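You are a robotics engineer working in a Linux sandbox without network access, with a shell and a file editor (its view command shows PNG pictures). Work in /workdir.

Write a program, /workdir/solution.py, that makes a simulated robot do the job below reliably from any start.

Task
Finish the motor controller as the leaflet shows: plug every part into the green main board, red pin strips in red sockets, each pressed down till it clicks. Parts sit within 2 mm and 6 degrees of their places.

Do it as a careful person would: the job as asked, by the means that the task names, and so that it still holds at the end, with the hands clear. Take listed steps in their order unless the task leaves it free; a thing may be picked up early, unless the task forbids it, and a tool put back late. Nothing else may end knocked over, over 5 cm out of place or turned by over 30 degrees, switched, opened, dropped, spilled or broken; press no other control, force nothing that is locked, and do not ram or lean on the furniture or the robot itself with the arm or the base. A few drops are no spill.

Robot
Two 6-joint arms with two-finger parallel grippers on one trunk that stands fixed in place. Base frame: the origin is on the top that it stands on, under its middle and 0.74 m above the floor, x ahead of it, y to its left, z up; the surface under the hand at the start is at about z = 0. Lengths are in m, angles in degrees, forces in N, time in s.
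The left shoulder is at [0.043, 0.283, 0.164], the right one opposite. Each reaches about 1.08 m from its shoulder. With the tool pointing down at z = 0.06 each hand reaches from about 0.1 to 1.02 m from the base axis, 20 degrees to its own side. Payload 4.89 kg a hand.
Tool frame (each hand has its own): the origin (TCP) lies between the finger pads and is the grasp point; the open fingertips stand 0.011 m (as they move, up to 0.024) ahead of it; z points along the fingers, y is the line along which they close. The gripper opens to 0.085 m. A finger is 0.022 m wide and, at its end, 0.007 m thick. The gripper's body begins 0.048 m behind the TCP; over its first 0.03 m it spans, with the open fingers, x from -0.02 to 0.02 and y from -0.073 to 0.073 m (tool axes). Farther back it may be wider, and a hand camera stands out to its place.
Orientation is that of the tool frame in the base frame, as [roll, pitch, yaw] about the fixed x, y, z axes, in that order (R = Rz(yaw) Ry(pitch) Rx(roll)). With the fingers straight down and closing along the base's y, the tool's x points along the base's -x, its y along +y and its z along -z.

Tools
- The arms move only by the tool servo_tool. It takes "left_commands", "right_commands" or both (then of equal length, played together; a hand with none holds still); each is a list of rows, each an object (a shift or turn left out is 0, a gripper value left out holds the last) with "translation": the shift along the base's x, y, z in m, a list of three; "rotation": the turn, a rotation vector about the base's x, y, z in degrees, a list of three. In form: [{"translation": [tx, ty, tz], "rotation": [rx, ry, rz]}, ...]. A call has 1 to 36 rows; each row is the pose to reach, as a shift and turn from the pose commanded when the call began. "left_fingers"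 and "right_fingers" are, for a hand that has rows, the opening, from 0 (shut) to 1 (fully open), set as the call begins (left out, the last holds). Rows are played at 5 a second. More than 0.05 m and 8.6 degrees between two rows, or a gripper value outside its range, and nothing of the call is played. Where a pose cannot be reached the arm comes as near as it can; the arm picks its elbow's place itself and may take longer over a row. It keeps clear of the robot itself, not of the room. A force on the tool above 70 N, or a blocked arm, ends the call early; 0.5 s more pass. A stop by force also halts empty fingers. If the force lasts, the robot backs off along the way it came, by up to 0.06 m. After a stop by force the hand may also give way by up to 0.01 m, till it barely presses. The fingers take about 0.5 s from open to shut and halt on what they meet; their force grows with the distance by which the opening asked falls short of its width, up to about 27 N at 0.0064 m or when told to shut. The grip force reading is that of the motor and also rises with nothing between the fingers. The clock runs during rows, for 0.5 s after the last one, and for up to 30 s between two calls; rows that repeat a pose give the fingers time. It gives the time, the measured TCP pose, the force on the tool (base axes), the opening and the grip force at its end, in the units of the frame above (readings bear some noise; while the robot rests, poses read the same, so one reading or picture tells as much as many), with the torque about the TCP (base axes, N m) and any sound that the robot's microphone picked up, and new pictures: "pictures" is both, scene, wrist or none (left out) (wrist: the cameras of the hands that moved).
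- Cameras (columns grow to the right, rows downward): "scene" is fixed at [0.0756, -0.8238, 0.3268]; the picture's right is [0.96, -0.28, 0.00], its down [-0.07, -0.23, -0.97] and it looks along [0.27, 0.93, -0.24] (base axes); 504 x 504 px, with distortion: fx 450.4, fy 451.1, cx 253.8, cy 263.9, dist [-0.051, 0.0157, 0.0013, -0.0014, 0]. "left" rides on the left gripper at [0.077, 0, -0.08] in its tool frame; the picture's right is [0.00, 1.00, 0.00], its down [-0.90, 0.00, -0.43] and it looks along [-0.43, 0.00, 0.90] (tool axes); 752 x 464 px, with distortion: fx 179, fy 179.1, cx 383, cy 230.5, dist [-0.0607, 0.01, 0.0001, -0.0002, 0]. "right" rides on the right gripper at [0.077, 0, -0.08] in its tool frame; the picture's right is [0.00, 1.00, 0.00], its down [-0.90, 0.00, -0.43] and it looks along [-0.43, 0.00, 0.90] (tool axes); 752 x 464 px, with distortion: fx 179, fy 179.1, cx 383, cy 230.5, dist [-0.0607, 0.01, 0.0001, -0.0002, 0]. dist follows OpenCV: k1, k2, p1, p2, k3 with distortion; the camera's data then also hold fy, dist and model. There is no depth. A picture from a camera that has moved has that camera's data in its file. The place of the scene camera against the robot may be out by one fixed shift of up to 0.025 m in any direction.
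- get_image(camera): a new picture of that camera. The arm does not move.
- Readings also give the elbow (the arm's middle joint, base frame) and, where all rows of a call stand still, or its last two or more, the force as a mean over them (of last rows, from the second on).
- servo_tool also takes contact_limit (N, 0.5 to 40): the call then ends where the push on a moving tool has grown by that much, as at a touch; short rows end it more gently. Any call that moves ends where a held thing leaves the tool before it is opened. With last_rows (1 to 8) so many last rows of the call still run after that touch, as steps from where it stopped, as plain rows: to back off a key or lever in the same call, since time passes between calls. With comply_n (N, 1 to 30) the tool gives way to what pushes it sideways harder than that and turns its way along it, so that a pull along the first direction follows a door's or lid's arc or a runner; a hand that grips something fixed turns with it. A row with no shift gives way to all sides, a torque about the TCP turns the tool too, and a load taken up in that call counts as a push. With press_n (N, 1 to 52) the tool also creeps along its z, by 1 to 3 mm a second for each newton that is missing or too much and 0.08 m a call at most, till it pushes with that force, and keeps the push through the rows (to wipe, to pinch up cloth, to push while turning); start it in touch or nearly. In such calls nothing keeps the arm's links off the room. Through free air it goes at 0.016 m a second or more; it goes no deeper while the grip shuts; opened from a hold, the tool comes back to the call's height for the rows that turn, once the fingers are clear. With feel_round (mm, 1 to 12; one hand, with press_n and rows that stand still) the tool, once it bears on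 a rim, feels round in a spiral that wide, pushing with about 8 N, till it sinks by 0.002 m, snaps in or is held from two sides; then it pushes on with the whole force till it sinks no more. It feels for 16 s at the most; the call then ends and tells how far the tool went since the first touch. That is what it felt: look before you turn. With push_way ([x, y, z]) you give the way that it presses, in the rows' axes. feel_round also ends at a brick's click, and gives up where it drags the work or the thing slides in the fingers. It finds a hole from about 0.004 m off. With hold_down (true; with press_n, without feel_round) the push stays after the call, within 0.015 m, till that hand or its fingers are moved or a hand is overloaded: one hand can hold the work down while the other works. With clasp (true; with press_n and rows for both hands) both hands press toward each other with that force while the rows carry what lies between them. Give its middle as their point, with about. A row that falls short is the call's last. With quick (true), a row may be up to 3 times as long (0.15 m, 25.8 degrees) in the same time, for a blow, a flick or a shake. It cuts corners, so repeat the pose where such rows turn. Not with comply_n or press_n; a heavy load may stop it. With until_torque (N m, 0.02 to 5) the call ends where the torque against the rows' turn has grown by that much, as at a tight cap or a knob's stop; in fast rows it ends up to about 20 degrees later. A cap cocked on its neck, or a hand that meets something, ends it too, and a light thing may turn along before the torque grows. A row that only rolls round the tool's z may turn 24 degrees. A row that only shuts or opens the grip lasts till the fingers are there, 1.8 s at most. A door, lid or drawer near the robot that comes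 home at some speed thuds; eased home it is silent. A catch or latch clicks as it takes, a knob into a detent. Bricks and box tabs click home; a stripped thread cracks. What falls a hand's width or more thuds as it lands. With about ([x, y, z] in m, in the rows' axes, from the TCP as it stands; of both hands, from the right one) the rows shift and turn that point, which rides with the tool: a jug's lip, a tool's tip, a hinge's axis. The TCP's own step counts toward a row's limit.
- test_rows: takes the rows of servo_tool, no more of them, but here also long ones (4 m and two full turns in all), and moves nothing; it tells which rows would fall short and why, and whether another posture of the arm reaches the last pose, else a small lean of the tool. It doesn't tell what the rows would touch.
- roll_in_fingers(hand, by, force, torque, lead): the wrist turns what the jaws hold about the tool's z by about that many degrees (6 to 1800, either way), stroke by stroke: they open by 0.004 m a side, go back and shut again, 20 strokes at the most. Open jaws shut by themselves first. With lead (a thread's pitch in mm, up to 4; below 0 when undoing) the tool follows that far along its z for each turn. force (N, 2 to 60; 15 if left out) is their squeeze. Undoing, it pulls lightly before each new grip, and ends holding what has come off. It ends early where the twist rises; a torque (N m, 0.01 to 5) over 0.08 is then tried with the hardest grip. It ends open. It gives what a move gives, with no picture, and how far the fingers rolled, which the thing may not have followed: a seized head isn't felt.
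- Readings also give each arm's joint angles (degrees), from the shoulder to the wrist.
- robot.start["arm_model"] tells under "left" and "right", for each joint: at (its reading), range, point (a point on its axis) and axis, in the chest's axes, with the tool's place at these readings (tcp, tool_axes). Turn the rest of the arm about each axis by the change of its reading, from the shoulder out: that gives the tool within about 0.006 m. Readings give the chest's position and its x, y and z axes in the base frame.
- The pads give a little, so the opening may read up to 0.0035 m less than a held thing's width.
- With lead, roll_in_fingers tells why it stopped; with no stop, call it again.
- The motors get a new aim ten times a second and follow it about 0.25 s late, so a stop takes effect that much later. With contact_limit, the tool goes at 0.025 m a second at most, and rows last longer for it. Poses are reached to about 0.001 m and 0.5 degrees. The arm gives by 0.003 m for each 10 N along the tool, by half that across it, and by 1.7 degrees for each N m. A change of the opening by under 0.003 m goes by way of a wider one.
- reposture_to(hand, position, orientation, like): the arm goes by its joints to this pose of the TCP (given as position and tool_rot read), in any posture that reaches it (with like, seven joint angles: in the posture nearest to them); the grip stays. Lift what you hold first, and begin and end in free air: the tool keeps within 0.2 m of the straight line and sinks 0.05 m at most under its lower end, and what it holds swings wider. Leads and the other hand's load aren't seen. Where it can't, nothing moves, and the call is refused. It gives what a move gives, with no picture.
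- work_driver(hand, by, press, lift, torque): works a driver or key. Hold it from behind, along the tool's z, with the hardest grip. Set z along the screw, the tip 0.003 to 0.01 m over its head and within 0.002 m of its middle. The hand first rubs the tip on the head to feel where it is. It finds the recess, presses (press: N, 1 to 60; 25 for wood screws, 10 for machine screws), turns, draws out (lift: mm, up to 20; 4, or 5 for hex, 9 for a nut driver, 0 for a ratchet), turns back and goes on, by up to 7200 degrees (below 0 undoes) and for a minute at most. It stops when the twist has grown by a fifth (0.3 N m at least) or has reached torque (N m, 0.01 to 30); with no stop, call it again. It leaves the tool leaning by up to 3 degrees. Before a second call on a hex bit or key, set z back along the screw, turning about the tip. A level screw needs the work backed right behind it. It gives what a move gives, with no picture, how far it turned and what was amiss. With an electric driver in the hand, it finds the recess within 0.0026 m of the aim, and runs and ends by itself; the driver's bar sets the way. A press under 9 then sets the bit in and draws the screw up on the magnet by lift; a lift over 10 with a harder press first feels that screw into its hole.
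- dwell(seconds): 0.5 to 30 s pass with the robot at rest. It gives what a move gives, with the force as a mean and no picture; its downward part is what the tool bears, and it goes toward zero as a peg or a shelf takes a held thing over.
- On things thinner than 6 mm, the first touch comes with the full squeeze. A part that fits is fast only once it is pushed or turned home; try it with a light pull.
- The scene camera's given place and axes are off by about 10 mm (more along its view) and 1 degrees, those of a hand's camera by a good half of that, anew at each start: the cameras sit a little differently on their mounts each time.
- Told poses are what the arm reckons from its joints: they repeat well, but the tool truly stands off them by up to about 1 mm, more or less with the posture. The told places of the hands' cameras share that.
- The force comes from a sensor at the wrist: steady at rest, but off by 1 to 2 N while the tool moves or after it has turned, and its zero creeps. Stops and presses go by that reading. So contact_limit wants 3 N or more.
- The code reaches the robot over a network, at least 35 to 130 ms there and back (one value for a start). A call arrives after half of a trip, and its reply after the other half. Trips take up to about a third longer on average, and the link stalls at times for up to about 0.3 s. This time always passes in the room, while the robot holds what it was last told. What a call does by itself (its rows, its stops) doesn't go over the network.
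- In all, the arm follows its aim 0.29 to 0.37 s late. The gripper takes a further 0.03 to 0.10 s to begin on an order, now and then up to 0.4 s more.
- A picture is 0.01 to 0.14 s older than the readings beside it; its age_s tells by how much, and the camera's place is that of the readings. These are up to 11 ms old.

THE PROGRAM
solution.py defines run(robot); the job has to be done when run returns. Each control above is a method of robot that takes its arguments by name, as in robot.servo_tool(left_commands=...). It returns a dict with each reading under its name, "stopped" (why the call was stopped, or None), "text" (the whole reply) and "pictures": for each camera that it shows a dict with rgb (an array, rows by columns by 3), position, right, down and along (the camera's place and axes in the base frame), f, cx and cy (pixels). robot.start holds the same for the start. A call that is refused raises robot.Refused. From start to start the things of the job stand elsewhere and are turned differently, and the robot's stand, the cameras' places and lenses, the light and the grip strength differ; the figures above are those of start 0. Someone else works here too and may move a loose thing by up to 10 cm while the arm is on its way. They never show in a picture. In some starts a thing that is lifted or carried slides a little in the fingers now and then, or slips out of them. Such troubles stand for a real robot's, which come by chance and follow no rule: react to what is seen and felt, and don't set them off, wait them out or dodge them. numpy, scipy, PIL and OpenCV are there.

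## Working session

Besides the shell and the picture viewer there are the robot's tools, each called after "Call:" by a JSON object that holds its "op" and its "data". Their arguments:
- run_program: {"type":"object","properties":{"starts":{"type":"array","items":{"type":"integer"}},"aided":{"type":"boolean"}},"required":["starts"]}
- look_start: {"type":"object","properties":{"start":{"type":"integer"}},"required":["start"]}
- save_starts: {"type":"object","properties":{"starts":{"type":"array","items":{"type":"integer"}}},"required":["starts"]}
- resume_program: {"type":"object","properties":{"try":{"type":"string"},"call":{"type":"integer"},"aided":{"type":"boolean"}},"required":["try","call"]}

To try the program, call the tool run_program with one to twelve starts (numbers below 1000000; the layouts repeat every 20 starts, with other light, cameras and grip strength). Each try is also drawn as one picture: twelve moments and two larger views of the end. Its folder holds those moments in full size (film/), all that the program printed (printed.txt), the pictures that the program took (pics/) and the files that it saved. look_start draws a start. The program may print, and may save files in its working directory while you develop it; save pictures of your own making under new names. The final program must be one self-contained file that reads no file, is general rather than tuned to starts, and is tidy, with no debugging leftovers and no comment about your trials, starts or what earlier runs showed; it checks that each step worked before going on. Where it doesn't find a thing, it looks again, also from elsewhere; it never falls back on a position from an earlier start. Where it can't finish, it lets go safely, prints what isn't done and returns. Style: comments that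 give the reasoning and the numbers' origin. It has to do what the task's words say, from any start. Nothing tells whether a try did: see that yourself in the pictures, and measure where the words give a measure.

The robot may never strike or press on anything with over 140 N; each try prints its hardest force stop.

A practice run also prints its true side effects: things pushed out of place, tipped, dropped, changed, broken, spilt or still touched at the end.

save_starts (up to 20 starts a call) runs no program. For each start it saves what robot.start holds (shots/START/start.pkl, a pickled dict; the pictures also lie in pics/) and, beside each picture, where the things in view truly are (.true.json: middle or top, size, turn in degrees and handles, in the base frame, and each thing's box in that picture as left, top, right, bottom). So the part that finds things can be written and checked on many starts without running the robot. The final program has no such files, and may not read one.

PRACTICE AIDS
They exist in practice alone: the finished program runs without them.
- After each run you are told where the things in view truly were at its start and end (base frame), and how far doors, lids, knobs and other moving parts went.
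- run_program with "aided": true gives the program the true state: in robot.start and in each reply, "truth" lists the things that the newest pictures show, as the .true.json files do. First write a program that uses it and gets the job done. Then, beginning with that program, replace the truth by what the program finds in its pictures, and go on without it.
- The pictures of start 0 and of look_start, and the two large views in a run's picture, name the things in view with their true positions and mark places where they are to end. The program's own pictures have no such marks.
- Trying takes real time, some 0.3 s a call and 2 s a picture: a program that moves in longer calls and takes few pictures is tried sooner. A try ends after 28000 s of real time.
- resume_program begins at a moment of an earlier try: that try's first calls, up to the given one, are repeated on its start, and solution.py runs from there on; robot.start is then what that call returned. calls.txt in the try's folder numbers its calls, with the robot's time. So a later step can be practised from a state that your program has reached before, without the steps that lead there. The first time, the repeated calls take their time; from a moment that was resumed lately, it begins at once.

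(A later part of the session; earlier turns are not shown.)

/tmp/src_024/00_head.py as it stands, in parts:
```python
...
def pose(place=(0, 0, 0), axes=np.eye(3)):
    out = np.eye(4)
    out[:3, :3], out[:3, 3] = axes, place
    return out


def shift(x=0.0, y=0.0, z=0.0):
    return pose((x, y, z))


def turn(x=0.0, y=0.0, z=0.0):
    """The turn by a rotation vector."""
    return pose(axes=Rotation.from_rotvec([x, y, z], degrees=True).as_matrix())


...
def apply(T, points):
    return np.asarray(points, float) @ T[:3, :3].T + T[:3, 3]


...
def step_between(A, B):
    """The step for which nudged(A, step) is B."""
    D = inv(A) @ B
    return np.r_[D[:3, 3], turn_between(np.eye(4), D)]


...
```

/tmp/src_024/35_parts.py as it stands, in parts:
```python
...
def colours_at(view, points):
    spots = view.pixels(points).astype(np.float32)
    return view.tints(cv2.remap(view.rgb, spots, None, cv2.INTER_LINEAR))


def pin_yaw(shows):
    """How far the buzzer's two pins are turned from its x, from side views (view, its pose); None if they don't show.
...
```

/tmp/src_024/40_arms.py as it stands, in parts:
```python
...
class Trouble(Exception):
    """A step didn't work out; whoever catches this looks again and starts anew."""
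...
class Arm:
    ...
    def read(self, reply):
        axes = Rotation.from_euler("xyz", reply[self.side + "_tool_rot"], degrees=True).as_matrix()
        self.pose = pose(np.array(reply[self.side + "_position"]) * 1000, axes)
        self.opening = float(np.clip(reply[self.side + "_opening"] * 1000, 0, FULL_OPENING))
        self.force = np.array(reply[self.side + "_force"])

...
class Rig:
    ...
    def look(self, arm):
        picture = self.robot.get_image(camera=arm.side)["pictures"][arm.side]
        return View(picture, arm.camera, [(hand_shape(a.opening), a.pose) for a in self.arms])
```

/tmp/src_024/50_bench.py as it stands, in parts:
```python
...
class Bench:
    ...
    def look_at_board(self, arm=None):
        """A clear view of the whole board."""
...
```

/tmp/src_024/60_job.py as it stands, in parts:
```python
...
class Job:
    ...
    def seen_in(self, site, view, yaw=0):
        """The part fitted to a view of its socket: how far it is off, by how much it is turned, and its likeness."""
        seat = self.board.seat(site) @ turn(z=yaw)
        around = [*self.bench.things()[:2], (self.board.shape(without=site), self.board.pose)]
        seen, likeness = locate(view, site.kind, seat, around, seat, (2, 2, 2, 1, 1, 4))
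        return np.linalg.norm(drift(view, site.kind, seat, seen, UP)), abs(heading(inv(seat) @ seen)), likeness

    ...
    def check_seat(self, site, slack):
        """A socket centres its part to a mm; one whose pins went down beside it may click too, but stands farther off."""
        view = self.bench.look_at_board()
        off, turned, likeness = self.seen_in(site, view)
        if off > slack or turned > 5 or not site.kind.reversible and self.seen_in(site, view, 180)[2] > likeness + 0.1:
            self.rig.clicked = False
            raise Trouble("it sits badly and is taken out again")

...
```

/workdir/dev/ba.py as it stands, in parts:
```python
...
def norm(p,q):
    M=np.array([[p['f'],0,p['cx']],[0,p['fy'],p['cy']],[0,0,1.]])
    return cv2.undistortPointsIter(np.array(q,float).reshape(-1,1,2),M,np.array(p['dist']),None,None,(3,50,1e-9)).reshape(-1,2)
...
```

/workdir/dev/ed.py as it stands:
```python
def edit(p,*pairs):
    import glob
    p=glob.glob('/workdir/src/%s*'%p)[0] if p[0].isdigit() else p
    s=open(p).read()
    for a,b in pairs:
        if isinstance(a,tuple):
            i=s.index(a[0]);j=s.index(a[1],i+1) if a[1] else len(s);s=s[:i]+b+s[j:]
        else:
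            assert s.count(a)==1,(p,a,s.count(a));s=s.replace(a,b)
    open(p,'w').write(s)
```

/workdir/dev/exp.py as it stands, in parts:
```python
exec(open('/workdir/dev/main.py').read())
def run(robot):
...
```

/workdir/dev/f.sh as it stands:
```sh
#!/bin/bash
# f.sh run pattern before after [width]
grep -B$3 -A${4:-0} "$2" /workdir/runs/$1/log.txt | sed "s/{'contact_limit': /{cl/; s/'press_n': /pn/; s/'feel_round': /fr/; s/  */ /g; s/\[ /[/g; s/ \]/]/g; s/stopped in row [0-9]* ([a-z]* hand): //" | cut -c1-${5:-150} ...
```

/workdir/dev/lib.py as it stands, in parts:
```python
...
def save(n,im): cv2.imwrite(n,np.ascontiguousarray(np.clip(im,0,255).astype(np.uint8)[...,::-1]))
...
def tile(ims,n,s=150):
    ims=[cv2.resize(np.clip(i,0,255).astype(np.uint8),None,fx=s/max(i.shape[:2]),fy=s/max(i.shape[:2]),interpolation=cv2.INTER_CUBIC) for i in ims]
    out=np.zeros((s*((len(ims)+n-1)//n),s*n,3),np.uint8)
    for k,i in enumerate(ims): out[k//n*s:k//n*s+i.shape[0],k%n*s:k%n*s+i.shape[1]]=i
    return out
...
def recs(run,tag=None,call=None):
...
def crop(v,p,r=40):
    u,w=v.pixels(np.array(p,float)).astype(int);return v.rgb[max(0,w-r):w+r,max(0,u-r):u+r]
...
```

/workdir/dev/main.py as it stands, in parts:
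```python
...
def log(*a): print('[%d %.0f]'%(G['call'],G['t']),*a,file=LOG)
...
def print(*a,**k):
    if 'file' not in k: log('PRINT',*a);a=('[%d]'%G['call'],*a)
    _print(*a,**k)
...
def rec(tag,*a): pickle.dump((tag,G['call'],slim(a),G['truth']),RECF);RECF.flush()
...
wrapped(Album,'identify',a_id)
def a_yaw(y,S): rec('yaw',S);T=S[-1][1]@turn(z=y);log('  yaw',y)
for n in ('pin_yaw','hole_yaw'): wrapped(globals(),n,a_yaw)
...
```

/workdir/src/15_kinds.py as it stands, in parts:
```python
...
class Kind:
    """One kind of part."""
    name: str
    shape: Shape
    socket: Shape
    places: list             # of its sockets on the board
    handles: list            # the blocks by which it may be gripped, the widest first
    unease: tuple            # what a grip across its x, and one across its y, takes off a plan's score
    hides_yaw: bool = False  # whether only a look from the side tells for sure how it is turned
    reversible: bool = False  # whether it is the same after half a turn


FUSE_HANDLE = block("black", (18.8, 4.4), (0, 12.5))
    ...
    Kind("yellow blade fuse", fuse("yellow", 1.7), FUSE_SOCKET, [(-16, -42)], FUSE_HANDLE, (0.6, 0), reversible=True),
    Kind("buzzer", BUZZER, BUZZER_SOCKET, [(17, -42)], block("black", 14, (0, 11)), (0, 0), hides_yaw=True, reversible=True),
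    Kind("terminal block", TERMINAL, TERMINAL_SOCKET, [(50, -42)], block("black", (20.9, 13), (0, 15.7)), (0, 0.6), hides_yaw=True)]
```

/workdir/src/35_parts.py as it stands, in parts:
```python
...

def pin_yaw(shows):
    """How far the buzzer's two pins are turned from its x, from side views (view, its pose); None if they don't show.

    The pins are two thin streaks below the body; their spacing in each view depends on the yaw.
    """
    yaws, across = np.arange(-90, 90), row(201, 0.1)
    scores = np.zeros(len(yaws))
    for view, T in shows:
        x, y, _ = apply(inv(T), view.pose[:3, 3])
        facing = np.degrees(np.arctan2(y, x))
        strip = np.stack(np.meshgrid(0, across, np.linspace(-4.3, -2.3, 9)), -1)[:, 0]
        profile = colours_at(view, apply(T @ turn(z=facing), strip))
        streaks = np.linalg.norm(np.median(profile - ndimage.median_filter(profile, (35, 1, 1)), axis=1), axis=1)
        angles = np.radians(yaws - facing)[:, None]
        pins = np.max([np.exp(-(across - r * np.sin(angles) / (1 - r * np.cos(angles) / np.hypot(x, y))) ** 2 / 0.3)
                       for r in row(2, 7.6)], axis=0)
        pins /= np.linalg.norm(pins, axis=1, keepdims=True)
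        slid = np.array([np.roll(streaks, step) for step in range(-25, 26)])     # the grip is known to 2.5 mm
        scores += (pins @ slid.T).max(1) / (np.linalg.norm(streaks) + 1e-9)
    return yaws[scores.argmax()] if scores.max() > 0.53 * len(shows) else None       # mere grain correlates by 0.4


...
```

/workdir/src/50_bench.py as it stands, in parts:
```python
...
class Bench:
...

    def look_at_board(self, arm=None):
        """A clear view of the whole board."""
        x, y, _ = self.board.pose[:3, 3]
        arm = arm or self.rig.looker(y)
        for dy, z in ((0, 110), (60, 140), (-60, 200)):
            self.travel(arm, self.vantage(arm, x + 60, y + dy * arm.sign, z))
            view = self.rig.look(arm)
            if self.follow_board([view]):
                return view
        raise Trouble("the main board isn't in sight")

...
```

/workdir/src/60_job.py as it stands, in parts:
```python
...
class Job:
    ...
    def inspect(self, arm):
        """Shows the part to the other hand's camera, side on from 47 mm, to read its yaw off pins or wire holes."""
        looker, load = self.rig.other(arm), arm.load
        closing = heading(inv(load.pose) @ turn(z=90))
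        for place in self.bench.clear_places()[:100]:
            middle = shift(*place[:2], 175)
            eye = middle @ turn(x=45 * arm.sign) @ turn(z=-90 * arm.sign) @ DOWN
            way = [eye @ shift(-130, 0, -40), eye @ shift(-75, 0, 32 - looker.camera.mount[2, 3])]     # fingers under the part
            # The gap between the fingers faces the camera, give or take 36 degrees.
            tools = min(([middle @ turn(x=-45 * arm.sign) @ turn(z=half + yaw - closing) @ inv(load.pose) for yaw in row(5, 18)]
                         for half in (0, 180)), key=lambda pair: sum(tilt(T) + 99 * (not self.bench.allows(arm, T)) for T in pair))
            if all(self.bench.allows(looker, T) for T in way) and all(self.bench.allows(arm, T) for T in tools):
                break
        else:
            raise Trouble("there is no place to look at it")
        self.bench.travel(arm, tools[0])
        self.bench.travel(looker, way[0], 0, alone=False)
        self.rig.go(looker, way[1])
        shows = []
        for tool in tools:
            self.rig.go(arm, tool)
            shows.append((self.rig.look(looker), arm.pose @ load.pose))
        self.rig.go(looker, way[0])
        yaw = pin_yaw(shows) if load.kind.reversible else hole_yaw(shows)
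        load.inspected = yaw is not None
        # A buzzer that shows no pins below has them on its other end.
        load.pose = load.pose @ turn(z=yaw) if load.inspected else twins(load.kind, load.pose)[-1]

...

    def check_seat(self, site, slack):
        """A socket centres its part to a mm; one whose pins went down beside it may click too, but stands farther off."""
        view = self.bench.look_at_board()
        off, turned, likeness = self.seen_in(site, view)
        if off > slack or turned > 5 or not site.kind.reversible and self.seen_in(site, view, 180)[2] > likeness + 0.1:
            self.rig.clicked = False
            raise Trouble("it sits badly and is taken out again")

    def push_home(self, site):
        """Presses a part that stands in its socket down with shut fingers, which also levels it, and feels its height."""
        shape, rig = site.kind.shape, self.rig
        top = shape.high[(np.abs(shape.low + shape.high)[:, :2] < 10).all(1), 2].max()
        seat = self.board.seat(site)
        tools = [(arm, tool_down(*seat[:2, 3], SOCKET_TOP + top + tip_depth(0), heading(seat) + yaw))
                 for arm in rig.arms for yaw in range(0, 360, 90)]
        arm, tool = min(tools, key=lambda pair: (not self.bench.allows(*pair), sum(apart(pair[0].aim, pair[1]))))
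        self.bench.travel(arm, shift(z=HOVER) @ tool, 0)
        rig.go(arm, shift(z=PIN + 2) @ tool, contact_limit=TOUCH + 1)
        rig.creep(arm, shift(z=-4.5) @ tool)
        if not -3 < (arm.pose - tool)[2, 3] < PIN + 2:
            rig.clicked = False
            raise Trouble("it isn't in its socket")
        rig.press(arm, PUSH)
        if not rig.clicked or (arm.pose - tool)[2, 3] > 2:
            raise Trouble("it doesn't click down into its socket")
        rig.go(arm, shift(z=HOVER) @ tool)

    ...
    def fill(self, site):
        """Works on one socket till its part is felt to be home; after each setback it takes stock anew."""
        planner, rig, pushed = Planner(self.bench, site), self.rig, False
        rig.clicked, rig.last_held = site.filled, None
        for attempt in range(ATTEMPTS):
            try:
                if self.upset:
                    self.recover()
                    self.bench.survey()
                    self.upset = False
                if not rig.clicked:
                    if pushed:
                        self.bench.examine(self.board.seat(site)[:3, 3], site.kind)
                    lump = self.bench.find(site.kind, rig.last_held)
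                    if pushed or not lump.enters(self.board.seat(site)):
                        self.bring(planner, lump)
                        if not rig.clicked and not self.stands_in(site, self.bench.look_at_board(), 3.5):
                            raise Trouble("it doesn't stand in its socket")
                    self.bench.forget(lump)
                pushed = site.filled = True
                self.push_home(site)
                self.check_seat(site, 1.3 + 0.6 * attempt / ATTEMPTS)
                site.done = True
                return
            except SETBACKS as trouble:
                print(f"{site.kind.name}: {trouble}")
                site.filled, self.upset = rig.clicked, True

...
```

```bash
cd /workdir; dev/f.sh 024_start15 "doesn't click" 40 22 170; dev/f.sh 024_start33 "can't be brought" 16 14 170
```

```text
[96 166] board [330.4 129.7 33.3] h-90.3 l0.2
[96 166] seen_in like 0.56 [0.1 -0.1 0.] [-0.2 0.2 -0.5] TRUE d[-0.5 -0.5 0.2] y-91 t0 h-90 l0
[96 166] seen_in like -0.76 [-0.2 -1. -0.] [0.7 -0.2 -0.8] TRUE d[0.5 0.5 0.2] y-91 t0 h90 l0
[96 166] FILL stepper driver (np.float64(20.0), np.int64(33))
[102 174] identify [478.5 383. 15.] steppe like 0.69 [477.2 381.7 14.] h172.0 l0.0 TRUE d[-0.2 0.3 0.5] y171 t0
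[102 174] for_lump Lx9/0[0. 1.6 7.6] (-1.0)
[104 182] confirm like 0.62 [-0.5 -0.3 0.] [-0. -0. -0.5] TRUE d[-0.2 0.3 0.5] y171 t0 h172 l0
[105 184] l {cl5} [475.8 379.8 46.1] F [0.1, 0.0, 0.2] op 16.8 
[106 186] l [475.8 379.8 46.1] F [0.2, -0.2, 0.3] op 9.2 
[108 188] for_load Lx9/0[0. 1.7 7.6] (-0.1)
[109 191] l [419.9 241.8 106.2] F [1.8, 0.2, 0.1] op 0.0 ['the held thing left the tool']
[109 191] PRINT stepper driver: the stepper driver slipped out of the fingers
[124 206] board [331.5 129.5 32.9] h-90.1 l0.2
[124 206] stock 16 mat [326.4 129. -0.] h-89.8 l0.0 leaf [522. 76. 0.] h2.0 l60.0
[131 221] identify [450.5 321.5 15.] steppe like 0.67 [445.4 322.9 16.6] h113.4 l106.6 TRUE d[-0.1 0. -0.3] y113 t106
[131 221] identify [463.2 303.3 15.] proces like 0.65 [469.9 293.2 14.] h-103.3 l0.0 TRUE d[-0.1 0.9 0.1] y-103 t0
[131 221] for_lump Ly20/90[7.4 0. -5.4] > Rx9/0[0. 1.6 8.6] (-4.2)
[133 232] confirm like 0.70 [-0.2 -0.2 0.] [0. -0. -0.4] TRUE d[-0.1 0. -0.3] y113 t106 h113 l107
[134 234] l {cl5} [445.4 323.1 34.6] F [-0.2, 0.3, 1.2] op 27.9 
[135 236] l {cl4} [445.4 323.1 34.6] F [-0.3, -0.3, 1.4] op 27.9 ['TOUCH']
[136 237] l [445.6 323. 34.9] F [0.9, -0.9, 0.8] op 20.4 
[138 240] for_load Ly20/90[6.8 0. -5.4] > Rx9/0[0. 1.6 8.6] (-2.2)
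[142 248] hand_over like 0.61 [-0.3 0.6 0.3] [-0. 3. -0.] TRUE d[0.8 0.6 -0.] y-89 t44 h-90 l45
[143 250] r {cl5} [441.6 -16.4 107.] F [-0.5, -0.1, 0.3] op 16.8 
[144 251] r [441.6 -16.4 107.2] F [-0.5, -0.2, 0.8] op 9.2 
[147 258] for_load Rx9/0[-0. 1.4 9.] (-0.2)
[149 261] board [331.8 129.5 33.3] h-90.1 l0.1
[151 263] board [331.3 129.5 33.2] h-90.1 l0.2
[153 266] r {cl4} [365.8 109.6 74.5] F [0.1, 0.1, 0.9] op 8.8 ['TOUCH']
[154 281] r {pn12, fr2.5} [358.8 111.9 70.] F [-1.0, -2.2, 1.9] op 9.2 ['the right tool went since the first touch: [-0.0072, 0.002, -0.0043]', 'it sank and bears again, 
[157 283] board [331.4 129.6 33.2] h-90.1 l0.2
[159 287] r {cl4} [365.5 110.3 71.] F [-1.6, 1.8, -0.5] op 9.2 ['TOUCH']
[160 295] r {pn12, fr3.5} [362.2 108.8 69.4] F [-1.6, 2.1, 0.9] op 9.2 ['the right tool went since the first touch: [-0.0036, -0.001, -0.0004]', 'it sank and bears again,
[161 297] r {pn30} [363. 110.1 67.5] F [-5.5, -1.9, 28.0] op 8.8 
[167 309] board [330.7 129.4 33.3] h-90.3 l0.1
[167 309] seen_in like 0.47 [0.2 0.4 -0.] [0.3 0.1 -0.5] TRUE d[-0.7 -0.6 3.2] y-89 t20 h-90 l0
[168 311] l [363.7 109. 102.8] F [1.7, -0.2, -0.3] op 0.0 
[169 313] l {cl5} [363.2 109.5 80.7] F [0.3, -0.3, -0.3] op 0.0 
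[170 315] l {cl4} [363.1 109.2 76.9] F [-0.9, 0.6, 1.8] op 0.0 ['TOUCH']
[171 317] l {pn30} [363.3 108.5 75.6] F [-7.3, 2.9, 27.9] op 0.0 
[172 318] PRINT stepper driver: it doesn't click down into its socket
[187 333] board [330.4 129.8 32.9] h-90.2 l0.2
[187 333] stock 17 mat [326.3 129.7 -0.1] h-89.7 l0.0 leaf [522. 72. 0.] h2.0 l60.0
[194 347] identify [364.5 101.5 31.8] steppe like 0.42 [364.7 109.5 36.6] h-89.4 l19.0 TRUE d[-0.2 0.5 0.2] y-89 t19
[194 347] for_lump Lx9/0[0. 3. 7.6] (-1.3)
[196 359] confirm like 0.44 [-0. 0.5 0.] [0. 0. -0.2] TRUE d[-0.2 0.5 0.2] y-89 t19 h-89 l19
[197 362] l {cl5} [356.9 110.1 68.2] F [0.2, -0.5, 0.2] op 16.8 
[198 363] l [356.9 110.1 68.2] F [0.2, -0.4, 0.5] op 9.2 
[200 365] for_load Lx9/0[0. 2.9 7.9] (-0.3)
[202 367] board [330.7 130.1 33.6] h-90.2 l0.1
[204 369] board [330.7 129.9 33.4] h-90.2 l0.2
[206 374] l {cl4} [366.4 109.9 65.5] F [-0.3, 0.1, 0.4] op 9.2 ['heard: snap', 'TOUCH']
[209 379] l [363.3 109.9 102.2] F [-0.3, -0.3, 0.3] op 0.0 
[210 380] l {cl5} [363.3 109.8 79.9] F [-0.1, -0.5, -0.4] op 0.0 
[211 384] l {cl4} [363.3 109.8 72.8] F [0.7, 1.0, 0.8] op 0.0 ['TOUCH']
[212 386] l {pn30} [363.6 109.5 72.4] F [-6.0, 3.5, 28.1] op 0.0 
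[214 388] home 71.2
[216 394] board [330.4 129.3 33.2] h-90.2 l0.2
[216 394] seen_in like 0.53 [0. 0.1 -0.] [0. -0.4 -0.5] TRUE d[-0.9 -0.3 0.2] y-90 t0 h-90 l0
[216 394] seen_in like -1.03 [-0.1 -1.8 -0.] [1.2 0.4 -1.1] TRUE d[0.9 0.3 0.2] y-90 t0 h90 l0
[216 394] FILL stepper driver (np.float64(60.0), np.int64(33))
[222 401] identify [181. 22.5 14.9] steppe like 0.68 [180.5 21.3 13.9] h-123.0 l0.0 TRUE d[-0.5 0.7 0.6] y-123 t0
[222 401] for_lump Lx9/0[0. 1.6 7.6] (-1.1)

[249 496] r {pn12, fr2.5} [198.7 -136. 72.9] F [0.9, -0.8, 3.1] op 22.8 ['the right tool went since the first touch: [-0.0015, -0.0016, -0.0041]', 'heard: snap', 'it sank
[252 502] r [201.1 -134.3 112.3] F [-0.6, -0.2, -0.1] op 0.0 
[253 503] r {cl5} [201.3 -134.4 90.4] F [1.1, 0.5, 0.2] op 0.0 
[254 506] r {cl4} [201.7 -134.4 82.8] F [0.0, 0.5, 1.2] op 0.0 ['TOUCH']
[255 508] r {pn30} [201.7 -133.5 80.8] F [-6.6, -2.6, 29.8] op 0.0 
[257 510] home 82.3
[259 516] board [238.5 -87.5 33.] h-123.5 l0.1
[259 516] seen_in like 0.48 [0. -0. 0.] [-0.1 0.3 -0.] TRUE d[0.3 -0. 0.5] y-123 t0 h-123 l0
[259 516] seen_in like 0.35 [-0.3 0. 0.] [0. -0. 0.] TRUE d[-0.3 0. 0.5] y-123 t0 h57 l0
[259 516] FILL red blade fuse (-58, -42)
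[265 523] identify [255. -321.6 15.] red bl like 0.77 [258. -317.9 9.9] h150.7 l86.6 TRUE d[-0.5 -1.3 -0.1] y-30 t86
[265 523] for_lump Rx19/105[0. 0.1 14.] (-2.3)
[267 535] confirm like 0.24 [-0.2 -0.8 0.] [-0.1 0. 0.4] TRUE d[-0.5 -1.3 -0.1] y-30 t86 h151 l87
[268 537] r {cl5} [255.3 -324.1 33.9] F [-0.1, -0.2, 0.2] op 26.8 
[269 539] r {cl4} [255.3 -324. 33.9] F [-0.1, 0.0, 0.6] op 26.8 ['TOUCH']
[270 540] r [255.3 -324. 34.3] F [0.6, 0.2, 0.5] op 19.2 
[272 543] PRINT red blade fuse: it can't be brought to its socket as it is held
[274 553] r {cl4} [387.1 3.5 34.9] F [0.8, -0.3, 0.0] op 19.2 
[289 568] board [238.4 -87.4 33.4] h-123.5 l0.1
[289 568] stock 5 mat [376. -69.7 -0.] h-90.0 l0.0 leaf [574. -20. 0.] h0.0 l60.0
[296 580] identify [387.2 6.4 15.] red bl like 0.88 [390.4 8.9 9.8] h151.4 l86.6 TRUE d[0.1 -0. -0.] y-29 t86
[296 580] for_lump Lx19/90[0. 2. -2.7] > Ry4/30[5.6 -0. 8.6] (-4.8)
[298 588] confirm like 0.73 [-0.2 -0.5 0.] [0. -0. 1.2] TRUE d[0.1 -0. -0.] y-29 t86 h151 l87
[299 590] l {cl5} [392. 12.4 32.7] F [-0.2, -0.4, 0.4] op 26.8 ['TOUCH']
[300 592] l [392.1 12.4 33.2] F [-0.2, -0.3, 0.6] op 19.2 
[302 594] for_load Lx19/90[-0. -0.8 -3.] > Ry4/30[5.6 -0. 8.6] (-2.5)
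[306 605] hand_over like 0.75 [0. -0. -1.4] [-0.1 -0.8 0.] TRUE d[0.4 0.1 -0.5] y1 t51 h2 l52
[307 607] r {cl5} [389.2 -14.2 106.7] F [0.0, -1.0, -0.4] op 12.4 
[308 608] r [389.2 -14. 106.4] F [0.4, -4.0, -0.2] op 5.2 
[311 615] for_load Ry5/30[4.9 -0. 8.6] (-0.6)
[313 620] board [238.5 -87.6 32.8] h-123.6 l0.2
```

```bash
cd /workdir; cat > dev/t15.py <<'E'
exec(open('/workdir/dev/lib.py').read())
ims=[]
for c,a,tr in recs('024_start24','yaw',[451,583,640]):
    for v,T in a[0]: ims.append(crop(v,T[:3,3],60))
save('o.png',tile(ims,5,220))
E
python3 dev/t15.py; grep -c "yaw None" runs/02[0-4]*/log.txt | grep -v ":0"
```

```text
runs/024_start24/log.txt:2
```

View /workdir/o.png

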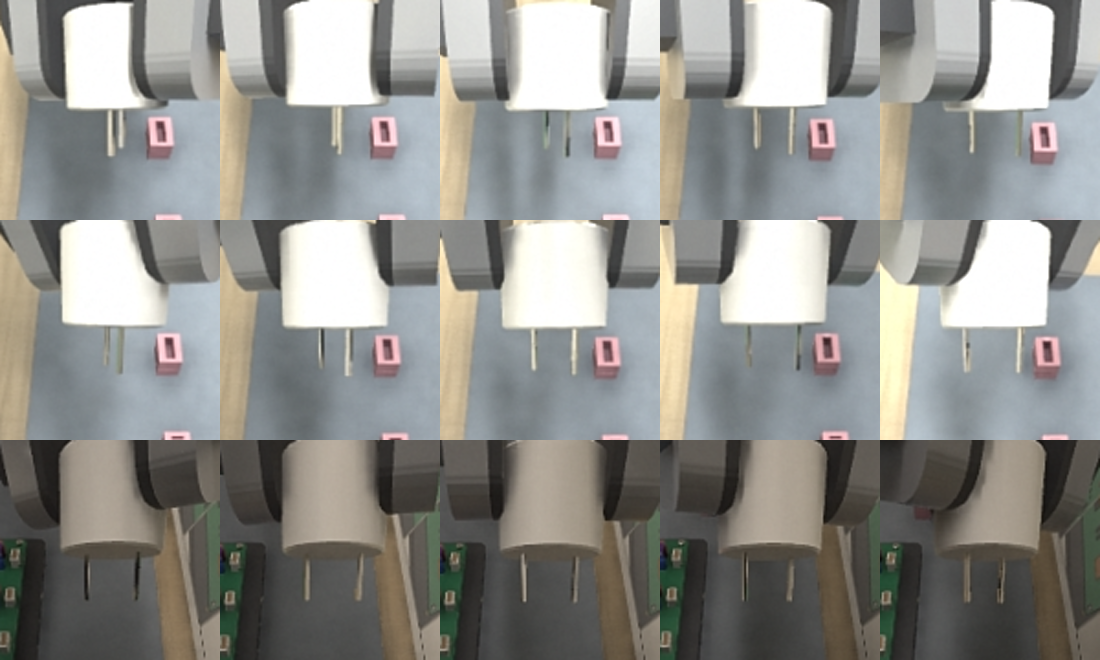

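```bash
cd /workdir; cat > dev/t20.py <<'E'
exec(open('/workdir/dev/lib.py').read())
def py(shows,mode,z0=0):
    yaws, across = np.arange(-90, 90), row(201, 0.1)
    scores = np.zeros(len(yaws))
    for view, T in shows:
        x, y, _ = apply(inv(T), view.pose[:3, 3])
        facing = np.degrees(np.arctan2(y, x))
        strip = np.stack(np.meshgrid(0, across, np.linspace(-4.3, -2.3, 9)+z0), -1)[:, 0]
        profile = colours_at(view, apply(T @ turn(z=facing), strip))
        streaks = np.linalg.norm(np.median(profile - ndimage.median_filter(profile, (35 if mode<2 else 21, 1, 1)), axis=1), axis=1)
        angles = np.radians(yaws - facing)[:, None]
        pins = np.max([np.exp(-(across - r * np.sin(angles) / (1 - r * np.cos(angles) / np.hypot(x, y))) ** 2 / 0.3)
                       for r in row(2, 7.6)], axis=0)
        pins /= np.linalg.norm(pins, axis=1, keepdims=True)
        slid = np.array([np.roll(streaks, step) for step in range(-25, 26)])
        if mode: slid=slid*(abs(across)<5)
        scores += (pins @ slid.T / (np.linalg.norm(slid,axis=1) + 1e-9)).max(1)
    return '%4d %.2f'%(yaws[scores.argmax()],scores.max()/len(shows))
for r in sorted(glob.glob('runs/0[12]*/rec.pkl')):
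    r=r.split('/')[1]
    try:
      for c,a,tr in recs(r,'yaw'):
        S=a[0];p=S[0][1][:3,3]
        t=min(tr,key=lambda t:np.linalg.norm(np.array(t['centre'])*1e3-p))
        if 'buzzer' not in t['name']: continue
        print(r,c,' | '.join(py(S,m)+' neg'+py(S,m,-5.5)[4:] for m in (0,1,2)))
    except Exception as e: print(r,'err',repr(e)[:50])
E
python3 dev/t20.py
```

```text
011_start3 err TypeError("'Kind' object is not subscriptable")
011_start7 err TypeError("'Kind' object is not subscriptable")
016_start0 453   34 0.91 neg 0.33 |   34 0.93 neg 0.65 |   34 0.89 neg 0.60
016_start15 888  -44 0.83 neg 0.26 |  -44 0.93 neg 0.73 |  -44 0.93 neg 0.60
016_start18 367    9 0.67 neg 0.57 |    9 0.80 neg 0.66 |    9 0.84 neg 0.61
016_start4 794  -42 0.83 neg 0.25 |  -42 0.91 neg 0.71 |  -42 0.89 neg 0.64
018_start1 479   -8 0.87 neg 0.42 |   -8 0.91 neg 0.70 |   -8 0.87 neg 0.72
018_start10 594  -63 0.83 neg 0.30 |  -63 0.87 neg 0.67 |  -63 0.78 neg 0.59
018_start6 391  -32 0.95 neg 0.20 |  -32 0.96 neg 0.69 |  -33 0.89 neg 0.72
018_start8 345  -33 0.94 neg 0.40 |  -33 0.94 neg 0.67 |  -33 0.87 neg 0.58
018_start9 605   25 0.71 neg 0.52 |   25 0.82 neg 0.74 |   23 0.84 neg 0.69
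020_start16 477   28 0.42 neg 0.67 |  -43 0.65 neg 0.68 |  -23 0.64 neg 0.66
020_start16 1224  -49 0.88 neg 0.44 |  -49 0.90 neg 0.68 |  -49 0.89 neg 0.62
020_start17 434   71 0.67 neg 0.60 |    3 0.78 neg 0.80 |   10 0.68 neg 0.76
020_start18 420  -42 0.67 neg 0.36 |  -42 0.81 neg 0.66 |  -42 0.85 neg 0.57
020_start2 355   14 0.87 neg 0.27 |   14 0.91 neg 0.68 |   15 0.89 neg 0.62
020_start3 548   40 0.94 neg 0.28 |   40 0.94 neg 0.63 |   40 0.92 neg 0.55
020_start4 503   89 0.91 neg 0.20 |   89 0.93 neg 0.68 |   89 0.89 neg 0.65
020_start5 403  -76 0.92 neg 0.54 |  -76 0.93 neg 0.73 |  -75 0.90 neg 0.58
021_start11 369  -88 0.88 neg 0.20 |  -88 0.91 neg 0.67 |  -87 0.89 neg 0.65
021_start12 396   59 0.92 neg 0.44 |   59 0.93 neg 0.68 |   59 0.91 neg 0.65
021_start13 402  -61 0.91 neg 0.17 |  -61 0.93 neg 0.59 |  -62 0.89 neg 0.55
021_start19 381   79 0.73 neg 0.29 |   79 0.93 neg 0.67 |   80 0.88 neg 0.69
021_start20 597  -43 0.92 neg 0.46 |  -43 0.93 neg 0.62 |  -42 0.89 neg 0.58
024_start14 360  -42 0.70 neg 0.52 |  -42 0.89 neg 0.72 |  -41 0.84 neg 0.67
024_start15 470   78 0.79 neg 0.30 |   78 0.92 neg 0.73 |   77 0.89 neg 0.64
024_start24 451   24 0.50 neg 0.32 |  -40 0.88 neg 0.72 |  -39 0.82 neg 0.59
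024_start24 526  -42 0.84 neg 0.15 |  -42 0.92 neg 0.60 |  -42 0.89 neg 0.53
024_start24 583   16 0.41 neg 0.30 |   17 0.92 neg 0.64 |   16 0.91 neg 0.56
024_start24 640   39 0.86 neg 0.24 |   39 0.93 neg 0.65 |   38 0.90 neg 0.57
024_start27 465   85 0.91 neg 0.38 |   85 0.93 neg 0.70 |   85 0.89 neg 0.62
024_start33 394   45 0.91 neg 0.55 |   45 0.92 neg 0.70 |   45 0.92 neg 0.67
024_start39 374  -39 0.89 neg 0.40 |  -39 0.92 neg 0.67 |  -39 0.88 neg 0.61
024_start40 371   25 0.90 neg 0.42 |   25 0.91 neg 0.66 |   26 0.89 neg 0.63
```

```bash
cd /workdir; cat > dev/t15.py <<'E'
exec(open('/workdir/dev/lib.py').read())
ims=[]
for r,c in (('020_start17',434),('018_start9',605),('024_start14',360),('021_start13',402)):
  for c,a,tr in recs(r,'yaw',[c]):
    for v,T in a[0]: ims.append(crop(v,T[:3,3],60))
save('o.png',tile(ims,5,200))
E
python3 dev/t15.py; dev/f.sh 021_start13 "yaw -61" 8 22 170
```

```text
[373 743] FILL buzzer (17, -42)
[380 754] identify [508.5 -93. 15.] buzzer like 0.91 [503.7 -93.2 14.] h99.2 l0.0 TRUE d[0.3 0.2 0.5] y38 t0
[380 754] for_lump Rx14/0[2.3 -3.9 1.5] (-0.7)
[383 763] confirm like 0.91 [0.1 -0. 0.] [-0. -0. 0.1] TRUE d[0.3 0.2 0.5] y38 t0 h99 l0
[384 765] r {cl5} [507.3 -90.4 39.7] F [-0.1, 0.6, -0.3] op 22.0 
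[385 767] r [507.3 -90.4 39.8] F [-0.5, 0.4, -0.1] op 14.0 
[388 771] for_load Rx14/0[2.3 -3.9 1.4] (-0.2)
[390 780] l [387.5 124.9 110.9] F [-2.7, -1.3, 0.1] op 0.0 
[402 791] yaw -61
[402 791] for_load Ry14/0[-4.5 -0.1 1.4] (-0.3)
[405 799] board [237.7 -88.8 33.5] h-124.0 l0.2
[407 801] board [237.8 -88.4 33.3] h-124.0 l0.1
[409 806] r {cl4} [196.4 -74.9 64.4] F [-0.2, 0.3, 0.7] op 14.0 ['TOUCH']
[410 809] r {pn12, fr2.5} [196.5 -74.5 59.1] F [0.5, 0.3, 2.9] op 14.0 ['the right tool went since the first touch: [0.0006, 0.0, -0.0043]', 'heard: snap', 'it sank and b
[413 813] r [193.4 -79. 97.6] F [0.0, -0.4, -0.2] op 0.0 
[414 815] r {cl5} [193.4 -79. 76.1] F [-0.4, 0.7, 0.2] op 0.0 
[415 818] r {cl4} [193.2 -78.9 68.6] F [0.0, -0.3, 0.8] op 0.0 ['TOUCH']
[416 820] r {pn30} [192.4 -78.5 66.7] F [-8.8, -6.9, 29.1] op 0.0 
[418 822] home 68.1
[418 822] FILL terminal block (50, -42)
[424 829] identify [341.1 -307.7 15.] termin like 0.73 [337.2 -310.5 14.] h72.9 l0.0 TRUE d[-0.2 0.5 0.2] y73 t0
[424 829] for_lump Rx21/0[-0. -0. 5.5] (-0.4)
[427 836] confirm like 0.70 [-0.1 -0.3 0.] [-0. -0. 0.] TRUE d[-0.2 0.5 0.2] y73 t0 h73 l0
[428 838] r {cl5} [336.9 -311.1 44.3] F [-0.7, -0.5, 0.2] op 28.7 
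[429 839] r [336.8 -311.1 44.2] F [-0.4, -1.1, -0.3] op 21.3 
[432 843] for_load Rx21/0[0. 0.2 6.] (-0.2)
[434 852] l [387.1 125. 111.6] F [-2.5, -1.4, -0.8] op 0.0 
[446 862] yaw 0
[446 862] for_load Rx21/0[0. 0.2 6.] (-0.2)
[449 873] board [237.6 -88.4 33.1] h-124.0 l0.3
[451 875] board [237.8 -88.3 33.1] h-124.0 l0.2
```

View /workdir/o.png

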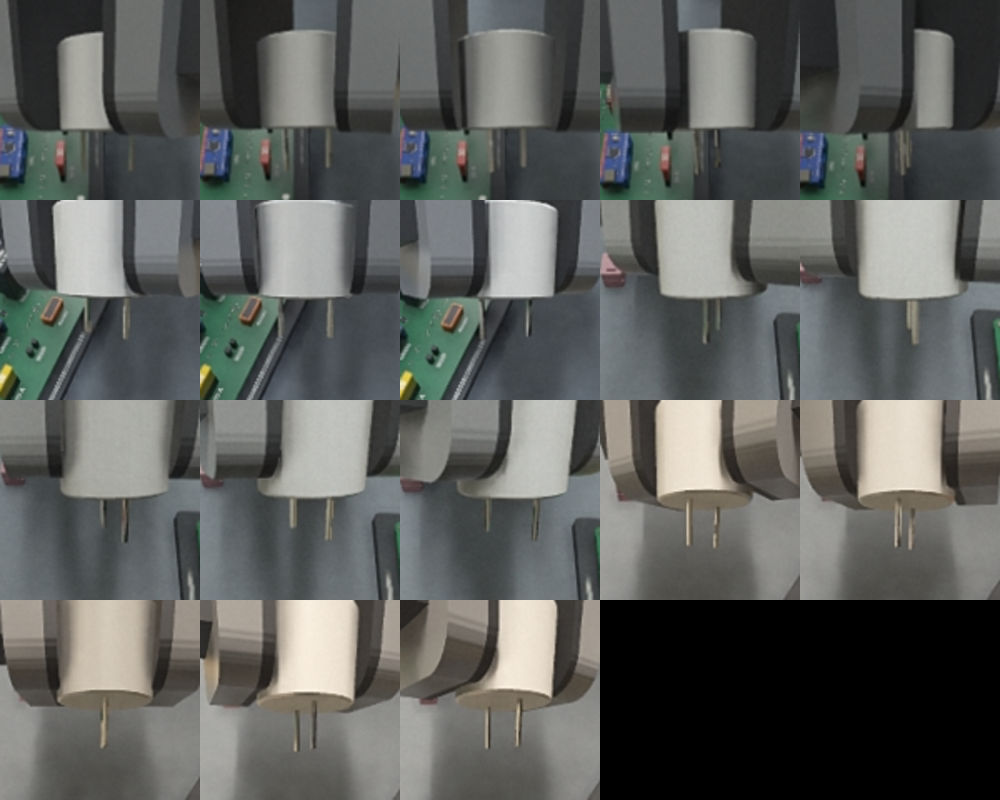

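```bash
cd /workdir; cat > dev/t15.py <<'E'
exec(open('/workdir/dev/lib.py').read())
for r,c in (('020_start17',434),('024_start14',360),('024_start24',451)):
  for c,a,tr in recs(r,'yaw',[c]):
    v0=a[0][0][0]
    for v,T in a[0][1:]: print(r,step_between(v0.told,v.told),v.rgb[300:400,50:200].mean()/v0.rgb[300:400,50:200].mean(), (v.rgb[300:400,50:200]*1.-v0.rgb[300:400,50:200]).std())
E
python3 dev/t15.py
python3 - <<'E'
exec(open('dev/ed.py').read())
edit('15',("    reversible: bool = False  # whether it is the same after half a turn\n",
"    reversible: bool = False  # whether it is the same after half a turn\n    slack: float = 1.3       # it stands farther off than this only if a pin is beside its hole\n"),
(' (0, 0), hides_yaw=True, reversible=True),',' (0, 0),\n         hides_yaw=True, reversible=True, slack=0.8),'))
edit('35',("def pin_yaw(shows):","def pin_yaw(shows, behind):"),
("    The pins are two thin streaks below the body; their spacing in each view depends on the yaw.\n",
 "    The pins are two thin streaks that the view of what is behind them lacks; their spacing depends on the yaw.\n"),
("        strip = np.stack(np.meshgrid(0, across, np.linspace(-4.3, -2.3, 9)), -1)[:, 0]\n        profile = colours_at(view, apply(T @ turn(z=facing), strip))\n",
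 "        strip = apply(T @ turn(z=facing), np.stack(np.meshgrid(0, across, np.linspace(-4.3, -2.3, 9)), -1)[:, 0])\n        profile = colours_at(view, strip) - colours_at(behind, strip)\n"),
("0.53 * len(shows) else None       # mere grain correlates by 0.4","0.58 * len(shows) else None       # mere grain correlates by 0.5"))
edit('50',("    def look_at_board(self, arm=None):\n        \"\"\"A clear view of the whole board.\"\"\"\n        x, y, _ = self.board.pose[:3, 3]\n",
"    def look_at_board(self, arm=None, aside=0):\n        \"\"\"A clear view of the whole board.\"\"\"\n        x, y, _ = self.board.pose[:3, 3] + (0, aside, 0)\n"))
edit('60',("        self.rig.go(looker, way[0])\n        yaw = pin_yaw(shows) if",
"        self.rig.go(arm, arm.aim @ load.pose @ shift(z=2 * PIN) @ inv(load.pose))\n        behind = self.rig.look(looker)\n        self.rig.go(looker, way[0])\n        yaw = pin_yaw(shows, behind) if"),
(("    def check_seat(","    def push_home"),'''    def check_seat(self, site, slack):
        """A socket centres its part; one whose pins went down beside it may click too, but stands farther off.

        Glare can fake that, so in doubt it looks from other places, and the clearest view decides.
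        """
        verdicts = []
        for aside in (0, 80, -80):
            view = self.bench.look_at_board(aside=aside)
            off, turned, likeness = self.seen_in(site, view)
            backward = -np.inf if site.kind.reversible else self.seen_in(site, view, 180)[2] - 0.1
            verdicts.append((max(likeness, backward), off < slack and turned < 5 and likeness > backward))
            if max(verdicts)[1]:
                return
        self.rig.clicked = False
        raise Trouble("it sits badly and is taken out again")

'''),
("self.check_seat(site, 1.3 + 0.6 * attempt / ATTEMPTS)","self.check_seat(site, site.kind.slack + 0.6 * attempt / ATTEMPTS)"))
edit('dev/main.py',("def a_yaw(y,S): rec('yaw',S);T=S[-1][1]@turn(z=y);log('  yaw',y)","def a_yaw(y,S,*a): rec('yaw',S,*a);log('  yaw',y)"))
E
```

```text
020_start17 [-0.   -0.09  0.03  0.    0.    0.  ] 0.9827282006305043 1.3574230471333868
020_start17 [-0.   -0.09  0.03  0.    0.    0.  ] 0.9869893872190623 1.3421775974921786
020_start17 [-0.   -0.09  0.03  0.    0.    0.  ] 0.9852727144216474 1.3713163683928746
020_start17 [-0.   -0.09  0.03 -0.   -0.    0.  ] 0.9301913629412998 1.8809758065140971
024_start14 [ 0.1   0.09 -0.03 -0.01 -0.   -0.01] 1.0557591092528964 2.5943087110818293
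024_start14 [ 0.1   0.09 -0.03 -0.01 -0.   -0.01] 0.9719625372605009 2.366539802442209
024_start14 [ 0.1   0.09 -0.03 -0.   -0.   -0.01] 1.029387104731388 2.4646890008906013
024_start14 [ 0.1   0.09 -0.03 -0.01 -0.   -0.01] 1.047420605752548 2.5083762960268015
024_start24 [-0.   -0.03 -0.09  0.   -0.    0.  ] 1.0019874487951217 2.2173121715655735
024_start24 [ 0.    0.06 -0.13 -0.01 -0.01 -0.  ] 1.0058104121864535 5.230678024128303
024_start24 [-0.1   0.06 -0.13 -0.   -0.   -0.01] 0.9974969592653202 2.4352350388249975
024_start24 [ 0.    0.09 -0.03 -0.   -0.   -0.01] 1.001393839054563 2.053310383589881
```

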